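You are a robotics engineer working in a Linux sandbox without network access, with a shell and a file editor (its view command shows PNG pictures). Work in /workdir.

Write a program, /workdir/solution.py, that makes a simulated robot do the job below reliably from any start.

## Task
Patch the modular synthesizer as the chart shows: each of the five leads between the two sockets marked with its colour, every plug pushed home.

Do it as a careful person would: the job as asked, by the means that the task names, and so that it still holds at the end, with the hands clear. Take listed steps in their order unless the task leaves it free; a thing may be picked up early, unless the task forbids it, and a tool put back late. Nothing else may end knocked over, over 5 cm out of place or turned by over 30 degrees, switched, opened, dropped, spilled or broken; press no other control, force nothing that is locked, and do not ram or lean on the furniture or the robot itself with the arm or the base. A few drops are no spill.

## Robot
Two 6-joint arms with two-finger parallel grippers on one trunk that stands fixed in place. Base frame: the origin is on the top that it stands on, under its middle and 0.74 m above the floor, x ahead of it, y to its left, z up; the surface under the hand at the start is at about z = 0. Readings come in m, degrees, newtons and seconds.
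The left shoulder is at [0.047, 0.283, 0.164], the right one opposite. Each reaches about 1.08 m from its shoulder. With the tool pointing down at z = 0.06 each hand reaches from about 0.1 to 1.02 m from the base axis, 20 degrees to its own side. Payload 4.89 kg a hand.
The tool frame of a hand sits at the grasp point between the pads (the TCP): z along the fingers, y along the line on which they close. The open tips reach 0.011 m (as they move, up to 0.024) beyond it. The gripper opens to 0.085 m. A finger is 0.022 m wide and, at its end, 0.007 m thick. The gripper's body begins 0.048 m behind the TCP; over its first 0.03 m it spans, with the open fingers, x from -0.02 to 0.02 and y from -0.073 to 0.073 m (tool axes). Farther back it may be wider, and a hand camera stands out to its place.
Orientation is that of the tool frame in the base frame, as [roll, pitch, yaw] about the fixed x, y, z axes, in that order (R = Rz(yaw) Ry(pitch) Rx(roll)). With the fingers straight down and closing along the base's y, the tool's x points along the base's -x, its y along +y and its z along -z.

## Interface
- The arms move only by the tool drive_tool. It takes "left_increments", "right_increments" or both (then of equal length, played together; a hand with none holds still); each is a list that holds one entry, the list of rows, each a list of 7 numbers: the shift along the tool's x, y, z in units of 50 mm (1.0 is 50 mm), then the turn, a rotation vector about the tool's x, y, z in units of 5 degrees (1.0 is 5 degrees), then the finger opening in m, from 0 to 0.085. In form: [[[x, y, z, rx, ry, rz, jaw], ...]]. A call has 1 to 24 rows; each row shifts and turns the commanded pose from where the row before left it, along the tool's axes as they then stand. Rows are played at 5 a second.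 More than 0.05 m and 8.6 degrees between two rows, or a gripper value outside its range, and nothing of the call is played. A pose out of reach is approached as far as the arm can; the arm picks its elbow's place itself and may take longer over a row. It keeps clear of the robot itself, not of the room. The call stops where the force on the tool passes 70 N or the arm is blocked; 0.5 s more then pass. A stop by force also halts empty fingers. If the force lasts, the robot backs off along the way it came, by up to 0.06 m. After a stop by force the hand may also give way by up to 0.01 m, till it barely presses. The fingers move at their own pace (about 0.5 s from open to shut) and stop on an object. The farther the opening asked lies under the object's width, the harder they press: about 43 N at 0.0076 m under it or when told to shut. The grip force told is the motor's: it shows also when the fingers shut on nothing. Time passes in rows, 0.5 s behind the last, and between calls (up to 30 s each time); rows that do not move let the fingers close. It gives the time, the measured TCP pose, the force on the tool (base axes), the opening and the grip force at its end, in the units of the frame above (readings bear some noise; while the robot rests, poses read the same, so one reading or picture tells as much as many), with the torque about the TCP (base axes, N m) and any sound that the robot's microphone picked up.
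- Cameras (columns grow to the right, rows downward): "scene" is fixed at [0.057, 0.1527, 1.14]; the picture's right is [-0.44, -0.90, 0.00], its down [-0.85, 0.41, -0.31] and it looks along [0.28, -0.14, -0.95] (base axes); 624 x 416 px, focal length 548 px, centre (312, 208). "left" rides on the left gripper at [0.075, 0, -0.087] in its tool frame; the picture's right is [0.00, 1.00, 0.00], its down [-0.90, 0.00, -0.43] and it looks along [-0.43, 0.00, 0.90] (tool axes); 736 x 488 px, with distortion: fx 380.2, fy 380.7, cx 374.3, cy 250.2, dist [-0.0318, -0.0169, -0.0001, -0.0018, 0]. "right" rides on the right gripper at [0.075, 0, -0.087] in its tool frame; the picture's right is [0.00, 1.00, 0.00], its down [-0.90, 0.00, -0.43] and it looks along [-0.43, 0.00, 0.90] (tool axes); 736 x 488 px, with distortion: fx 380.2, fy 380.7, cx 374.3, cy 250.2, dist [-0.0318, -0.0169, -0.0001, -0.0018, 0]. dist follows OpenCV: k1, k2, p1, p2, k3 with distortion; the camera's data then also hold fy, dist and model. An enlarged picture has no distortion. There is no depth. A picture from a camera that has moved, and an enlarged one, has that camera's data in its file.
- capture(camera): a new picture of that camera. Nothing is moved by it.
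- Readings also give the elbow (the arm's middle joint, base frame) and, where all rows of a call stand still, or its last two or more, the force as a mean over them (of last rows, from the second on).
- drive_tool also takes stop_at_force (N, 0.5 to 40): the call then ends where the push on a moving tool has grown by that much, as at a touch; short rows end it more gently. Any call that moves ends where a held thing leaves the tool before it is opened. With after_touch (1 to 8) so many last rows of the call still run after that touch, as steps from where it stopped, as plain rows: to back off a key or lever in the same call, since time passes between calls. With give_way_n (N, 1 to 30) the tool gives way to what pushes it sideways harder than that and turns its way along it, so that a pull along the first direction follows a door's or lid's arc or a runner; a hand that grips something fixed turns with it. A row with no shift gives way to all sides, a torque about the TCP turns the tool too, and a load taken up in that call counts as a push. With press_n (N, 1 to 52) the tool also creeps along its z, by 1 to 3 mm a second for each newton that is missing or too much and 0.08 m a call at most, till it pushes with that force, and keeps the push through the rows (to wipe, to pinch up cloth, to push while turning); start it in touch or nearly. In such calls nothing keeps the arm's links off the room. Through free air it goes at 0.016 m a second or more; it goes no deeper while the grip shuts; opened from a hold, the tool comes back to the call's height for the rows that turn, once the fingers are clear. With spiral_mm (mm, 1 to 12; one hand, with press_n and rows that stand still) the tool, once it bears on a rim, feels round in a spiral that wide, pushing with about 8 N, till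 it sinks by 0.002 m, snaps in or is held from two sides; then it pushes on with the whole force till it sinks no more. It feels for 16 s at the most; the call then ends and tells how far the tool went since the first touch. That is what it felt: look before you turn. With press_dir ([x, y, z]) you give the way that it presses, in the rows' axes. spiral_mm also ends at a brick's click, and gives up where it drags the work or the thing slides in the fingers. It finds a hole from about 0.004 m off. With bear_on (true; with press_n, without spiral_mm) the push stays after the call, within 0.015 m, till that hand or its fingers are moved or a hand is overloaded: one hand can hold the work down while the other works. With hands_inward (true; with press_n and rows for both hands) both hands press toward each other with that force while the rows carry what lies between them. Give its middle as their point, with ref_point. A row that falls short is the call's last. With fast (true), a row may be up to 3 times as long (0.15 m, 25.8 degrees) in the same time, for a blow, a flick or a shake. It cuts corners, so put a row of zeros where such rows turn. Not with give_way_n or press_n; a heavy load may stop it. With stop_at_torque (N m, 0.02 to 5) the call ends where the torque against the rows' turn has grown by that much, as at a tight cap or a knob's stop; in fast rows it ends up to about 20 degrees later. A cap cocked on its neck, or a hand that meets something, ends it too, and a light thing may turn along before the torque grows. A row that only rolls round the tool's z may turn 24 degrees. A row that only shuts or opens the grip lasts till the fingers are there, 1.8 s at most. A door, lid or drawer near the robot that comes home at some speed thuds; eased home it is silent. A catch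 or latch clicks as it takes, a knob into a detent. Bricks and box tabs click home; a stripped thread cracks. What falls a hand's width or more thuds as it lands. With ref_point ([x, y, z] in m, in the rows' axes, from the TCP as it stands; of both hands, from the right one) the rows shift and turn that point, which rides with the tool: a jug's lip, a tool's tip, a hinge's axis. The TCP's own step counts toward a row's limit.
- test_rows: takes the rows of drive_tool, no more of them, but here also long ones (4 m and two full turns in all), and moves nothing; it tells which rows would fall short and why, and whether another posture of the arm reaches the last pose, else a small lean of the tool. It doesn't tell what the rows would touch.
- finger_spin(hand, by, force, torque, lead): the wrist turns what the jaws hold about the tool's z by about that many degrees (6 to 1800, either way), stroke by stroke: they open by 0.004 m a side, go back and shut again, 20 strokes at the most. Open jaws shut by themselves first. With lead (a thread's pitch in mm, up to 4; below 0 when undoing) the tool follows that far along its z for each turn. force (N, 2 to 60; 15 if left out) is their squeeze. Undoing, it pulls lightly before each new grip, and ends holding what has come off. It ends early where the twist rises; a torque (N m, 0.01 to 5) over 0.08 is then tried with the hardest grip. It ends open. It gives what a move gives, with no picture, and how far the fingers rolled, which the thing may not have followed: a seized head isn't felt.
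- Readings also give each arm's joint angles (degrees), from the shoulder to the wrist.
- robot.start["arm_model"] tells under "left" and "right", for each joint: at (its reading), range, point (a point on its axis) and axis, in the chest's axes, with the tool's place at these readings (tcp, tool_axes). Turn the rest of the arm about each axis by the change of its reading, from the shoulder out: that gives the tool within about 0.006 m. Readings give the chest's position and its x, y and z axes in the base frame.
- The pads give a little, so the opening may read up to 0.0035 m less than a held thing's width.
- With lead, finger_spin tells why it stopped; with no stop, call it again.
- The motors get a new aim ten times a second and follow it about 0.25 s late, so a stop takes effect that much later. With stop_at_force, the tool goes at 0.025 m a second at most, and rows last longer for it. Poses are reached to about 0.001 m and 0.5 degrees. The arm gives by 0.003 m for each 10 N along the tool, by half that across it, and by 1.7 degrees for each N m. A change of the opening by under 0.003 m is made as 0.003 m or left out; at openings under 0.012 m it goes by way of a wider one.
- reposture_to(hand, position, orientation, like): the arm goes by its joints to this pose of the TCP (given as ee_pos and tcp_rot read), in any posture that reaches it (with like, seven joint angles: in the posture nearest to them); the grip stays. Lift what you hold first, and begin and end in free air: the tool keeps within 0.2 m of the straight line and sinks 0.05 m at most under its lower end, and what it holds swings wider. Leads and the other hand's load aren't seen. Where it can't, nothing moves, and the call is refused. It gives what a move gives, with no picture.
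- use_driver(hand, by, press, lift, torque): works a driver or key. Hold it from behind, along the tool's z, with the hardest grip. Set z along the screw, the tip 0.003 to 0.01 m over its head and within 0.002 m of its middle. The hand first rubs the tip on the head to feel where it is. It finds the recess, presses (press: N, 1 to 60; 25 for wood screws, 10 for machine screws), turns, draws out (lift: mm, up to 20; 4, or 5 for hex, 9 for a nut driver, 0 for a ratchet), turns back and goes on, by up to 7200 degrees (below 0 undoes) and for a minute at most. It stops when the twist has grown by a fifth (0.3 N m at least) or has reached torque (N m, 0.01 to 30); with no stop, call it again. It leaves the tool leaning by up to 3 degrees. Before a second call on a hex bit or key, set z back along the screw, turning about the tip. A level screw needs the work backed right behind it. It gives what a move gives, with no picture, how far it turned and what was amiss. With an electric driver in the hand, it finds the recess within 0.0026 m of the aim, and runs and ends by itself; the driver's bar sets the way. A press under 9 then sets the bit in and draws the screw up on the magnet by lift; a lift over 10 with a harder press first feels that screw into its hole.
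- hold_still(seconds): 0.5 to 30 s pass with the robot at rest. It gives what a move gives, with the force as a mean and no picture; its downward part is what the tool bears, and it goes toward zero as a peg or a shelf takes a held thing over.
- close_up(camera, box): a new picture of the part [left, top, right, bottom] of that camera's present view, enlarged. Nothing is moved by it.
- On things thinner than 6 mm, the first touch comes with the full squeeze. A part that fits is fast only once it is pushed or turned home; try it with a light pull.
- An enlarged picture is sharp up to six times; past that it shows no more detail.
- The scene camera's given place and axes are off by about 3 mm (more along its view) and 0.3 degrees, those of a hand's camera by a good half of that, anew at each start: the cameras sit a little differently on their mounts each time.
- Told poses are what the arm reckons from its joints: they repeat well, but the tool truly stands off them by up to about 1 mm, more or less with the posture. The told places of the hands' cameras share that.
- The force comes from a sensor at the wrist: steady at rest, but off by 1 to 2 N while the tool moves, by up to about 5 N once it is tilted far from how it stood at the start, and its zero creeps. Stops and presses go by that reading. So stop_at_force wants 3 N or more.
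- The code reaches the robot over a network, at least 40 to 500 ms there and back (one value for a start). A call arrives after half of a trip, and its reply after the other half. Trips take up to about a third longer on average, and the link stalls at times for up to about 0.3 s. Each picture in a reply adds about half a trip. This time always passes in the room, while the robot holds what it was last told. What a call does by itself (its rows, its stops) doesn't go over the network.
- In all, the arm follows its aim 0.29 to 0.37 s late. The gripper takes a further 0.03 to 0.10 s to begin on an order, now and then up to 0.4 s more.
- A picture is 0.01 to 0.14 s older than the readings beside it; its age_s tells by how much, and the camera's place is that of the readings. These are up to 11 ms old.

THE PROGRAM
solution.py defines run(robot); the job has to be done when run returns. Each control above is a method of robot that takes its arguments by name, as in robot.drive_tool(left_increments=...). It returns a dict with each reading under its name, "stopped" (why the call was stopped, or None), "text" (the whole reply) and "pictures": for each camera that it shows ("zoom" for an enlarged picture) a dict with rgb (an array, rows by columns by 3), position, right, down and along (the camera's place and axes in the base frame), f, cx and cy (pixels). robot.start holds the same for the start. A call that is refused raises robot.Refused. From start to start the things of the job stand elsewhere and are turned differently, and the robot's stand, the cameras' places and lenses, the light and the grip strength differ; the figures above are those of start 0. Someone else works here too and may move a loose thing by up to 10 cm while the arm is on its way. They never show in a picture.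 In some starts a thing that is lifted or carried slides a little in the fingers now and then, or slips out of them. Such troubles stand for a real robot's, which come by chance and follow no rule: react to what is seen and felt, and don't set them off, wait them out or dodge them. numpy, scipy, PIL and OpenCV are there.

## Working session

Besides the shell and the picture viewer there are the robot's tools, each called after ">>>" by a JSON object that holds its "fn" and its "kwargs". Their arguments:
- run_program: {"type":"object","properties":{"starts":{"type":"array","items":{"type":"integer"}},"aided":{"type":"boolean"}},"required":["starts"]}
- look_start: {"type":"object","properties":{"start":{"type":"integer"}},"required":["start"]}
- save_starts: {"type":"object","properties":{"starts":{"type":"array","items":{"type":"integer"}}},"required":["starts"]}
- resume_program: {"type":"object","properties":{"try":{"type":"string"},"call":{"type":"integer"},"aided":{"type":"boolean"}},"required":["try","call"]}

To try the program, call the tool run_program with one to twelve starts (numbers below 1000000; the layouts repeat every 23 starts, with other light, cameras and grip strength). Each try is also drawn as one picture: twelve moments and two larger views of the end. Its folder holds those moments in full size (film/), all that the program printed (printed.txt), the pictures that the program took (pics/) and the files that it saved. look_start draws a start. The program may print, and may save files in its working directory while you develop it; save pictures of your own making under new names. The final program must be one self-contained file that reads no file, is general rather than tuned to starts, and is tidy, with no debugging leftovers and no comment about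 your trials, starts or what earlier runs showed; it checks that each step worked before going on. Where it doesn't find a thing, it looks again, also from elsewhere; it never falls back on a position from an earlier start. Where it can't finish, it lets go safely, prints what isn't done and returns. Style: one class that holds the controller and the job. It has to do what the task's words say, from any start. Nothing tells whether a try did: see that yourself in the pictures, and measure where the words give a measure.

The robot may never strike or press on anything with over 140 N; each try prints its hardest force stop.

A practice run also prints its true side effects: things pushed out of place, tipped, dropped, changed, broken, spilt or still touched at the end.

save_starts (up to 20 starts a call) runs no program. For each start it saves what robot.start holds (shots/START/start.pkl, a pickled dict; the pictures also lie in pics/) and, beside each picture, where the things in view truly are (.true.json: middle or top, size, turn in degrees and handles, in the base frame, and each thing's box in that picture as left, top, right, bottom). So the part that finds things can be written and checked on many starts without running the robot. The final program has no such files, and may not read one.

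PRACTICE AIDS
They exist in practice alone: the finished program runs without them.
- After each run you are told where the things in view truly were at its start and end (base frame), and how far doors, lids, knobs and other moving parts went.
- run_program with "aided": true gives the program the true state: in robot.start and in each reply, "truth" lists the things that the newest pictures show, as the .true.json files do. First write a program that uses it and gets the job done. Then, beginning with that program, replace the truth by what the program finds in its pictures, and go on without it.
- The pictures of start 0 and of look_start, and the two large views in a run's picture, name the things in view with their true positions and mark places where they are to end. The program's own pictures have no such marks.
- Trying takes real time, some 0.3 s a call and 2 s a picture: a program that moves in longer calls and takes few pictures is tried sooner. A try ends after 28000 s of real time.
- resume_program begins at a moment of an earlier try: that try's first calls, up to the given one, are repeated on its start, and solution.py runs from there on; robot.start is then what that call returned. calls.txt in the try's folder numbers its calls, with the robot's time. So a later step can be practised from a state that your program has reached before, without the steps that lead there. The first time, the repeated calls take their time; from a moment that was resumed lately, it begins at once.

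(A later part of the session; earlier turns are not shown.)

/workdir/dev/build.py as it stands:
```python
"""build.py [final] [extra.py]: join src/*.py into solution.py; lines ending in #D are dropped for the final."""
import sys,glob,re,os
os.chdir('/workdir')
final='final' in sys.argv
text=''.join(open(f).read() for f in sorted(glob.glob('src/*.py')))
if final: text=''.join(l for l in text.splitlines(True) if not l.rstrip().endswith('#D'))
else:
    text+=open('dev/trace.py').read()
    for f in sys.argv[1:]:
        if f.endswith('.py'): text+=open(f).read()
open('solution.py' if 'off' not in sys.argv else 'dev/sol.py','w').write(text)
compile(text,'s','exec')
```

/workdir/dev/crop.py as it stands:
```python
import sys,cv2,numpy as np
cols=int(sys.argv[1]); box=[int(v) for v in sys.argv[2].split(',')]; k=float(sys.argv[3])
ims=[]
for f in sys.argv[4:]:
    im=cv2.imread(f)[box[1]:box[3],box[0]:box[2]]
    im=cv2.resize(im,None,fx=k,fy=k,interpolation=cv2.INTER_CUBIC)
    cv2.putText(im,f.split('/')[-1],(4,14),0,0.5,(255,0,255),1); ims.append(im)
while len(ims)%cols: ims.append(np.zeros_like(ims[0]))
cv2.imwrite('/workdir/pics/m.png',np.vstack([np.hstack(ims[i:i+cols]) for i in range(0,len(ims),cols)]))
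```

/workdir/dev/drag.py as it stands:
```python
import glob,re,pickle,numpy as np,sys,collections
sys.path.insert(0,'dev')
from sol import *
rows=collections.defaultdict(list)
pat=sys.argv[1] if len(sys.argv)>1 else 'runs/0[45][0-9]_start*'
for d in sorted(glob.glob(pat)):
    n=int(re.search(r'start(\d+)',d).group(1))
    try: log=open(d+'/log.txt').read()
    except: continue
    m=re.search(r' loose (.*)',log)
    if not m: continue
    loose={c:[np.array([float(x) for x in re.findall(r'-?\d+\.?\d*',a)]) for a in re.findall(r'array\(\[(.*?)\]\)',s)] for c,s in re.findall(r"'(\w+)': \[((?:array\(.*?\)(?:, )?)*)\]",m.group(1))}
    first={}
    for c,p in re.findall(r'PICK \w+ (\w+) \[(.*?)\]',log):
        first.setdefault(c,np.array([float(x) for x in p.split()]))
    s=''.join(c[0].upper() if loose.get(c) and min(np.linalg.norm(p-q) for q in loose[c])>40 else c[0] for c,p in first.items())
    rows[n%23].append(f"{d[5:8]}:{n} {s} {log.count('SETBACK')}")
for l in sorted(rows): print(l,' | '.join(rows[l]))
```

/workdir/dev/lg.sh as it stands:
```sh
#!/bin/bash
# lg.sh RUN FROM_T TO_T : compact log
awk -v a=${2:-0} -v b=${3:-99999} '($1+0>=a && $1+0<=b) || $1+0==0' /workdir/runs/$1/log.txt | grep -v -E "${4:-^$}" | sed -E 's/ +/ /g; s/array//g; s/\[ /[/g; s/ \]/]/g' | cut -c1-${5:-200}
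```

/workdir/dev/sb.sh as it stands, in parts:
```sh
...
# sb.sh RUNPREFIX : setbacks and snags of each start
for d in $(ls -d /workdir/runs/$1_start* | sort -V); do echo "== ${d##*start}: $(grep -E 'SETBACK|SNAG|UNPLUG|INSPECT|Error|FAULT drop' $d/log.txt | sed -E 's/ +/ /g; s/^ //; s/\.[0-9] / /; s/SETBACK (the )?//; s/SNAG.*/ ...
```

```bash
cd /workdir; python3 dev/build.py final; cp solution.py dev/final_062.py; rm -rf dev/src_062; cp -r src dev/src_062; dev/py dev/drag.py 'runs/062_*'; for s in 84 153 176 199 159 17; do echo == $s; grep -E "SETBACK|TUG|UNPLUG|SNAG" runs/062_start$s/log.txt | sed -E 's/ +/ /g' | cut -c1-110; done
```

```text
1 062:139 pgryb 0
15 062:153 rpgbY 1 | 062:176 rpgbY 10 | 062:199 rpgbY 4 | 062:61 rpgbY 1 | 062:84 rpgbY 0
17 062:17 pgryB 2
21 062:159 rpgby 0
== 84
== 153
 495.6 UNPLUG 0
 939.1 UNPLUG 1
1422.6 SETBACK the fingers did not close on the blue pin
== 176
 448.3 SNAG [('right', array([-0.1, 0.4, -0.1]), array([ 334.84, -159.87, 133.92]))]
 450.4 SETBACK a move met with resistance
 461.3 SNAG [('right', array([-0.8, 0.5, -0.4]), array([ 405.94, -259.97, 151.82]))]
 463.3 SETBACK a move met with resistance
 471.3 SNAG [('right', array([-0.5, 0.3, -1.1]), array([ 427.54, -285.67, 168.12]))]
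 473.7 SETBACK a move met with resistance
 680.5 SETBACK the purple plug is no longer where it was seen
 717.2 UNPLUG 3
 832.5 SETBACK the purple plug is no longer where it was seen
 880.7 SNAG [('right', array([-1.5, 7.7, -1.9]), array([ 392.44, -387.37, 171.02]))]
 883.4 SETBACK a move met with resistance
 887.0 SNAG [('right', array([-0.8, 5. , -2.4]), array([ 411.84, -365.17, 214.22]))]
 890.0 SETBACK a move met with resistance
 894.3 SNAG [('right', array([-2.1, 6.2, -1.8]), array([ 446.84, -370.27, 156.92]))]
 896.5 SETBACK a move met with resistance
 898.8 SNAG [('right', array([-1.5, 5.9, -1.6]), array([ 435.54, -373.17, 170.12]))]
 900.8 SETBACK a move met with resistance
2134.3 SETBACK the purple plug did not go home
== 199
1176.5 SETBACK the fingers did not close on the blue pin
1408.0 SNAG [('left', array([ 1.5, -0.5, 0.3]), array([349.49, 248.95, 250.7 ]))]
1410.2 SETBACK a move met with resistance
1476.6 SNAG [('right', array([ 6.4, 1.2, -0.7]), array([465.31, 310.75, 140.5 ]))]
1478.7 SETBACK a move met with resistance
1485.8 SNAG [('right', array([10.7, -3.5, -0.9]), array([495.51, 278.65, 146.5 ]))]
1489.6 SETBACK a move met with resistance
== 159
== 17
 254.2 SETBACK the purple plug lies awkwardly in the right hand
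 627.3 SETBACK the green plug lies awkwardly in the right hand
```

```bash
cd /workdir; dev/lg.sh 062_start176 380 960 'jaw|slide|standing|cand|snap|still|down|seen|hold|meeting|grip ' 150 | cut -c1-150 | grep -v STOP | head -95; ls runs/062_start176 | grep '^s0' | tr '\n' ' '
```

```text
 384.2 at left [450.26 -259.23 319.78] err [0.49 -0.62 -0.14] 0.420 F [-0.1 0.3 -0.4] w 0.030 j [43. 26. 73. 121. 68. -42.] D 0
 391.6 at left [359.66 539.17 360.08] err [-0.34 -0.83 0.08] 0.424 F [-0.2 0.1 -0.1] w 0.085 j [-46. -27. 108. 82. 90. 44.] D 0
 402.8 at right [448.34 -350.47 516.92] err [0.3 0. 0.22] 0.000 F [0.1 0. 1.3] w 0.014 j [-33. -9. 76. 39. 55. 48.] D 0
 408.3 at right [475.84 -329.47 544.22] err [-0.43 0.06 -0.78] 0.329 F [-0.4 0.1 -1.1] w 0.014 j [0. -10. 72. 73. 101. 50.] D 0
 408.3 LAY 0.272 1 [0.64 -0.77 0.] 1.000
 412.4 at right [476.24 -329.77 464.72] err [-0.03 -0.24 -0.28] 0.314 F [-0.2 1. 0.1] w 0.014 j [0. -14. 88. 84. 101. 49.] D 0
 418.5 at right [469.74 -323.47 334.72] err [-0.1 -1.6 -0.28] 0.258 F [-0.6 0.3 -0.3] w 0.014 j [2. -16. 109. 102. 102. 51.] D 0
 424.0 at right [412.04 -252.67 265.12] err [0.05 0.25 0.12] 0.258 F [0.1 0.2 -0.6] w 0.014 j [14. -18. 120. 109. 104. 63.] D 0
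 430.0 at right [334.44 -160.57 226.22] err [-0.42 0.43 1.16] 0.357 F [-0.1 0.2 0.] w 0.014 j [32. -15. 123. 109. 105. 82.] D 0
 430.0 INSERT right purple 1 [336.7 -163.2 60.06] [0.64 -0.77 0.]
 434.1 at right [334.94 -160.57 144.52] err [0.08 0.43 -0.54] 0.246 F [-0.2 0.4 0.2] w 0.014 j [32. -10. 132. 124. 105. 82.] D 0
 436.1 at right [334.64 -160.57 134.72] err [0.35 -0.25 -0.2] 0.321 F [-0.5 0.5 0.4] w 0.014 j [33. -8. 133. 127. 107. 83.] D 0
 436.1 probe 1.300 0.000
 448.3 SNAG [('right', ([-0.1, 0.4, -0.1]), ([334.84, -159.87, 133.92]))]
 450.4 SETBACK a move met with resistance
 450.4 PUT DOWN right
 461.3 SNAG [('right', ([-0.8, 0.5, -0.4]), ([405.94, -259.97, 151.82]))]
 463.3 SETBACK a move met with resistance
 463.3 PUT DOWN right
 466.7 at right [397.34 -247.77 189.52] err [-0.6 -0.2 0.2] 0.000 F [-0.3 0.5 -1.] w 0.014 j [25. -7. 124. 112. 120. -33.] D 0
 471.3 SNAG [('right', ([-0.5, 0.3, -1.1]), ([427.54, -285.67, 168.12]))]
 473.7 SETBACK a move met with resistance
 473.7 PUT DOWN right
 480.6 at right [447.24 -340.07 244.82] err [-0.38 0.51 -0.3] 0.391 F [-0.6 0.7 -0.2] w 0.014 j [13. -10. 121. 112. 127. -91.] D 0
 485.1 at right [448.54 -340.57 155.32] err [0.92 0.01 0.2] 0.359 F [-0.9 0.3 0.3] w 0.014 j [13. -2. 130. 128. 126. -92.] D 0
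 490.0 at right [447.14 -340.87 55.32] err [-0.48 -0.29 0.2] 0.175 F [-0.2 0.2 0.5] w 0.014 j [13. 11. 137. 149. 127. -91.] D 0
 493.5 at right [447.74 -339.87 154.72] err [0.12 0.71 -0.4] 0.245 F [-0.5 -0.2 -0.6] w 0.030 j [13. -2. 130. 129. 127. -91.] D 0
 501.5 at right [360.54 -539.87 399.92] err [0.54 0.13 -0.08] 0.332 F [-0.2 0.3 -0.1] w 0.085 j [-46. -26. 102. 76. 90. 44.] D 0
 503.0 at right [360.14 -539.57 360.42] err [0.14 0.43 0.42] 0.424 F [-0.2 0. -0.2] w 0.085 j [-46. -27. 108. 82. 90. 43.] D 0
 503.0 order [(0.44, 'yellow'), (0.33, 'green'), (0.36, 'blue'), (0.26, 'purple')]
 503.0 choices [(3.39, 'left', ([460., -390., 15.]), 0), (1.32, 'right', ([460., -390., 15.]), 0)]
 511.7 at right [484.14 -335.87 229.92] err [0.51 0.18 -0.11] 0.361 F [-0.5 -0.1 0.4] w 0.085 j [-7. -9. 115. 107. 90. -127.] D 0
 513.7 at right [417.04 -374.27 229.92] err [-0.77 -0.22 -0.11] 0.141 F [-0.2 0.9 -0.3] w 0.085 j [-15. -20. 124. 103. 90. -134.] D 0
 513.7 choices [(0.04, 'right', ([478., -405., 7.]), 1)]
 513.7 PICK right purple [477.89 -404.75 7.] [0.49 -0.87 -0.]
 517.3 at right [472.14 -394.27 125.92] err [0.39 -0.41 0.42] 0.268 F [-0.1 0.5 0.7] w 0.085 j [-15. -5. 129. 124. 90. -135.] D 0
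 519.2 at right [471.84 -393.77 75.82] err [0.09 0.09 0.32] 0.230 F [0. 0.2 0.4] w 0.030 j [-15. 1. 133. 134. 90. -135.] D 0
 521.3 at right [472.34 -393.87 33.62] err [0.59 -0.01 0.12] 0.228 F [-0.6 0.4 0.3] w 0.030 j [-16. 7. 136. 142. 90. -135.] D 0
 531.1 at right [471.24 -394.27 125.02] err [-0.51 -0.41 -0.48] 0.228 F [-0.1 0.1 -0.2] w 0.006 j [-16. -5. 129. 124. 90. -135.] D 0
 536.7 at right [471.24 -394.47 215.22] err [0. -0.2 0.2] 0.000 F [0.4 0.3 -0.2] w 0.006 j [-16. -11. 120. 108. 90. -135.] D 0
 541.9 at right [400.04 -398.97 251.52] err [0.04 -0.7 0.03] 0.388 F [0.3 0.6 0.3] w 0.006 j [-40. -20. 120. 78. 66. -134.] D 0
 541.9 HANDOVER right [400.04 -400.56 230.02] [0. -0.85 -0.53]
 547.6 at left [364.16 -288.33 336.98] err [-0.87 0.24 0.73] 0.100 F [0.1 0.5 -0.2] w 0.040 j [48. 20. 86. 141. 63. 147.] D 0
 549.8 at left [435.16 -288.63 335.58] err [0.13 -0.06 -0.67] 0.139 F [-0.4 0. -0.5] w 0.040 j [44. 25. 78. 137. 60. 143.] D 0
 551.9 at left [400.66 -312.63 314.38] err [0.27 0.07 0.51] 0.244 F [0. 0.3 -0.4] w 0.040 j [48. 27. 76. 134. 65. 145.] D 0
 554.2 at left [400.46 -350.53 267.38] err [0.11 -0.35 0.37] 0.329 F [-0.2 0.5 -0.4] w 0.040 j [50. 33. 74. 138. 66. 147.] D 0
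 559.1 at right [399.44 -440.67 319.12] err [-0.6 0.69 -0.24] 0.000 F [0.6 0.2 0.1] w 0.030 j [-45. -19. 109. 66. 68. -140.] D 0
 560.9 at right [399.94 -441.07 359.12] err [0.5 -0.4 0.] 0.224 F [0.8 -0.1 0.3] w 0.085 j [-45. -19. 103. 61. 68. -140.] D 0
 568.2 at right [359.54 -540.07 450.22] err [-0.46 -0.07 0.22] 0.436 F [0.1 0.3 0.] w 0.085 j [-46. -24. 93. 69. 90. 44.] D 0
 570.1 at right [360.14 -540.47 359.82] err [0.14 -0.47 -0.18] 0.300 F [0.5 0.3 0.8] w 0.085 j [-46. -27. 108. 81. 90. 43.] D 0
 581.5 at left [460.76 -351.43 521.28] err [0.3 -0.9 -0.19] 0.000 F [-0.2 0.1 -1.2] w 0.014 j [47. 44. 17. 92. 64. 143.] D 0
 591.6 at left [445.06 -277.13 465.58] err [0.16 -0.18 0.13] 0.459 F [-0.2 0.1 -0.3] w 0.014 j [50. 41. 20. 76. 87. -9.] D 0
 591.6 LAY 0.620 3 [0.5 -0.87 0.] 1.000
 597.8 at left [439.46 -268.63 335.98] err [-0.44 -0.34 0.53] 0.248 F [-0.2 0.3 -0.2] w 0.014 j [51. 32. 56. 102. 88. -9.] D 0
 603.3 at left [394.66 -189.73 264.98] err [-0.24 0.62 -0.47] 0.367 F [0. 0. -0.3] w 0.014 j [49. 19. 84. 118. 87. -11.] D 0
 609.3 at left [335.46 -86.23 225.78] err [0.56 0.19 0.27] 0.191 F [0.2 0. -0.6] w 0.014 j [46. 5. 108. 128. 87. -13.] D 0
 609.3 INSERT left purple 3 [336.68 -89.5 60.06] [0.5 -0.87 0.]
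 613.4 at left [334.16 -86.23 145.48] err [-0.74 0.19 -0.03] 0.191 F [-0.5 0.5 0.3] w 0.014 j [47. 11. 115. 140. 87. -13.] D 13
 615.6 at left [334.66 -85.63 134.78] err [0.15 0.13 0.21] 0.448 F [0. 0.1 0.] w 0.014 j [46. 11. 117. 144. 86. -13.] D 22
 615.6 probe 1.300 0.000
 634.2 pushed 9:0 11:2 12:6 17:4 18:8 19:10 23:11 25:12 28:11 30:12* 30:20* 30:26* 39.000
 650.2 order [(0.4, 'yellow'), (0.23, 'green'), (0.36, 'blue'), (-2, 'purple')]
 656.3 at left [358.36 540.37 358.18] err [-1.64 0.37 -1.82] 0.245 F [-0.2 0. -0.1] w 0.085 j [-47. -27. 109. 81. 90. 44.] D 0
 663.6 at right [505.64 -290.97 299.92] err [-0.13 -0.53 -0.08] 0.332 F [0. 0.1 -0.2] w 0.085 j [-1. -6. 102. 96. 90. -81.] D 0
 665.9 at right [387.24 -269.27 299.32] err [-0.36 0.33 -0.68] 0.539 F [0.9 0.5 -0.3] w 0.085 j [3. -22. 114. 93. 90. -77.] D 0
 665.9 SEARCH [446.68 -280.02 0.] [(([396.9, -286.1, 7.]), ([-0.7 , -0.71, 0.]))]
 665.9 choices [(0.86, 'left', ([397., -286., 7.]), 0), (-0.86, 'right', ([397., -286., 7.]), 0)]
 669.4 at right [460.44 -274.07 196.32] err [-0.15 -0.42 -0.68] 0.224 F [0.4 0.3 0.4] w 0.085 j [2. -8. 120. 112. 90. -58.] D 0
 671.5 at right [395.04 -234.97 197.42] err [0.27 0.68 0.42] 0.245 F [0.2 0.6 0.] w 0.085 j [8. -15. 125. 110. 90. -52.] D 0
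 671.5 choices [(-0.86, 'right', ([398., -286., 7.]), 0)]
 671.5 PICK right purple [397.64 -285.93 7.] [-0.7 -0.72 0.]
 674.7 at right [406.54 -277.67 165.42] err [0.17 -0.69 -0.08] 0.309 F [0.6 0.6 -0.4] w 0.085 j [1. -14. 130. 115. 90. -45.] D 0
 676.4 at right [406.14 -276.47 125.82] err [-0.23 0.51 0.32] 0.309 F [0.2 1. 0.1] w 0.085 j [2. -11. 134. 123. 90. -44.] D 0
 678.5 at right [406.44 -276.87 75.72] err [0.07 0.11 0.22] 0.396 F [-0.1 0.7 0.5] w 0.030 j [1. -5. 138. 133. 90. -44.] D 0
 680.5 at right [406.04 -277.27 125.62] err [-0.33 -0.29 0.12] 0.293 F [0.4 0.3 -0.3] w 0.030 j [1. -11. 134. 123. 90. -44.] D 0
 692.7 at right [360.44 -540.27 400.72] err [0.44 -0.27 0.72] 0.283 F [0.5 0.7 -0.4] w 0.085 j [-46. -26. 102. 76. 90. -1.] D 0
 694.2 at right [359.84 -539.57 359.42] err [-0.16 0.43 -0.58] 0.224 F [0.2 1.1 0.4] w 0.085 j [-46. -27. 108. 81. 90. -1.] D 0
 694.2 order [(0.4, 'yellow'), (0.27, 'green'), (0.36, 'blue'), (-2, 'purple')]
 694.2 choices [(0.86, 'left', ([398., -286., 7.]), 0), (-0.86, 'right', ([398., -286., 7.]), 0)]
 696.3 at right [359.94 -539.27 400.02] err [0.1 0.3 0.6] 0.000 F [0.1 0.9 -0.8] w 0.085 j [-46. -26. 102. 76. 90. -1.] D 0
 700.0 at right [452.94 -283.57 197.02] err [0.15 -0.04 0.02] 0.141 F [0. 0.3 0.6] w 0.085 j [0. -10. 121. 112. 90. -40.] D 0
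 702.0 at right [404.04 -225.37 196.62] err [0.1 -0.06 -0.38] 0.245 F [0.4 0.6 0.4] w 0.085 j [10. -13. 124. 111. 90. -31.] D 0
 702.0 choices []
 702.0 choices []
 702.0 SEIZE purple 3
 705.6 at right [404.24 -225.47 237.32] err [0.2 -0.1 0.7] 0.100 F [0.1 0.7 -0.1] w 0.028 j [9. -15. 119. 104. 90. -31.] D 0
 709.7 at right [335.14 -86.87 225.42] err [-0.02 -0.01 -0.16] 0.144 F [0.1 0.9 -0.4] w 0.028 j [41. -5. 113. 106. 105. 101.] D 0
 715.8 at right [334.84 -87.57 97.72] err [-0.32 -0.71 0.14] 0.100 F [0.4 0.9 -0.1] w 0.028 j [41. 5. 125. 127. 105. 101.] D 39
 717.2 UNPLUG 3
 725.0 at right [335.04 -87.67 222.12] err [-0.3 -0.4 -0.4] 0.000 F [0. 0.9 -0.6] w 0.014 j [41. -5. 113. 106. 105. 101.] D 0
 735.8 at right [334.64 -87.37 467.82] err [-0.4 0.3 0.19] 0.000 F [0.1 1.1 -0.9] w 0.014 j [41. -5. 77. 69. 105. 101.] D 0
 748.7 at right [446.24 -349.77 548.42] err [1.23 1.03 0.81] 0.212 F [0.7 1. -0.6] w 0.014 j [-2. -12. 74. 70. 103. 58.] D 0
 748.7 LAY 0.313 1 [0.5 -0.87 0.] 1.000
 752.9 at right [444.54 -351.17 467.72] err [-0.47 -0.37 0.11] 0.212 F [0.2 1.3 -0.9] w 0.014 j [-2. -17. 90. 81. 103. 57.] D 0
 759.0 at right [439.54 -342.77 336.92] err [-0.47 -0.63 -0.69] 0.357 F [0.4 1. -0.7] w 0.014 j [-0. -20. 111. 99. 104. 59.] D 0
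s0189.jpg s0448.jpg s0450.jpg s0461.jpg s0463.jpg s0471.jpg s0473.jpg s0656.jpg s0680.jpg s0810.jpg s0832.jpg s0880.jpg s0883.jpg s0887.jpg s0890.jpg s0894.jpg s0896.jpg s0898.jpg s0900.jpg 
```

```bash
cd /workdir/runs/062_start176; python3 ../../dev/crop.py 3 250,30,620,300 1.7 s0448.jpg s0461.jpg s0471.jpg s0680.jpg s0832.jpg s0880.jpg
```

```text
(no output)
```

View /workdir/pics/m.png

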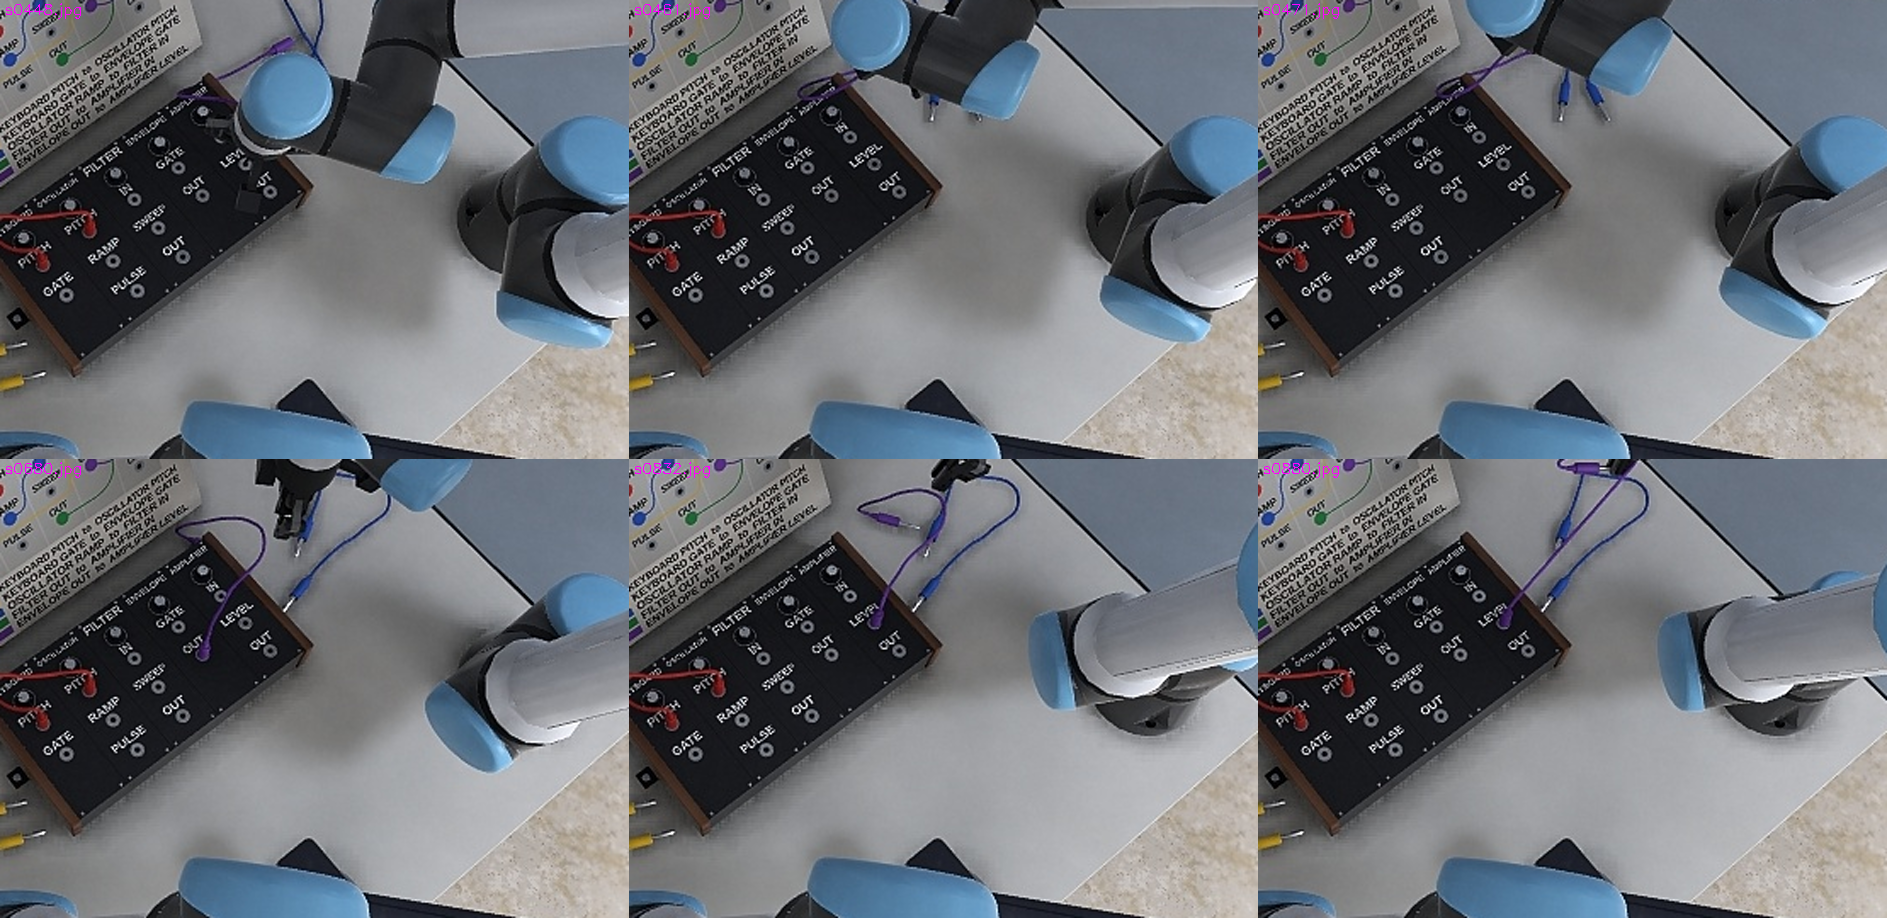

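```bash
cd /workdir; ls; python3 dev/build.py final; wc -l solution.py; awk 'length>120' solution.py | head; grep -n '#D' solution.py | head; cmp solution.py dev/final_062.py && echo same
```

```text
dev
log.txt
pics
runs
shots
solution.py
src
start0
1834 solution.py
same
```

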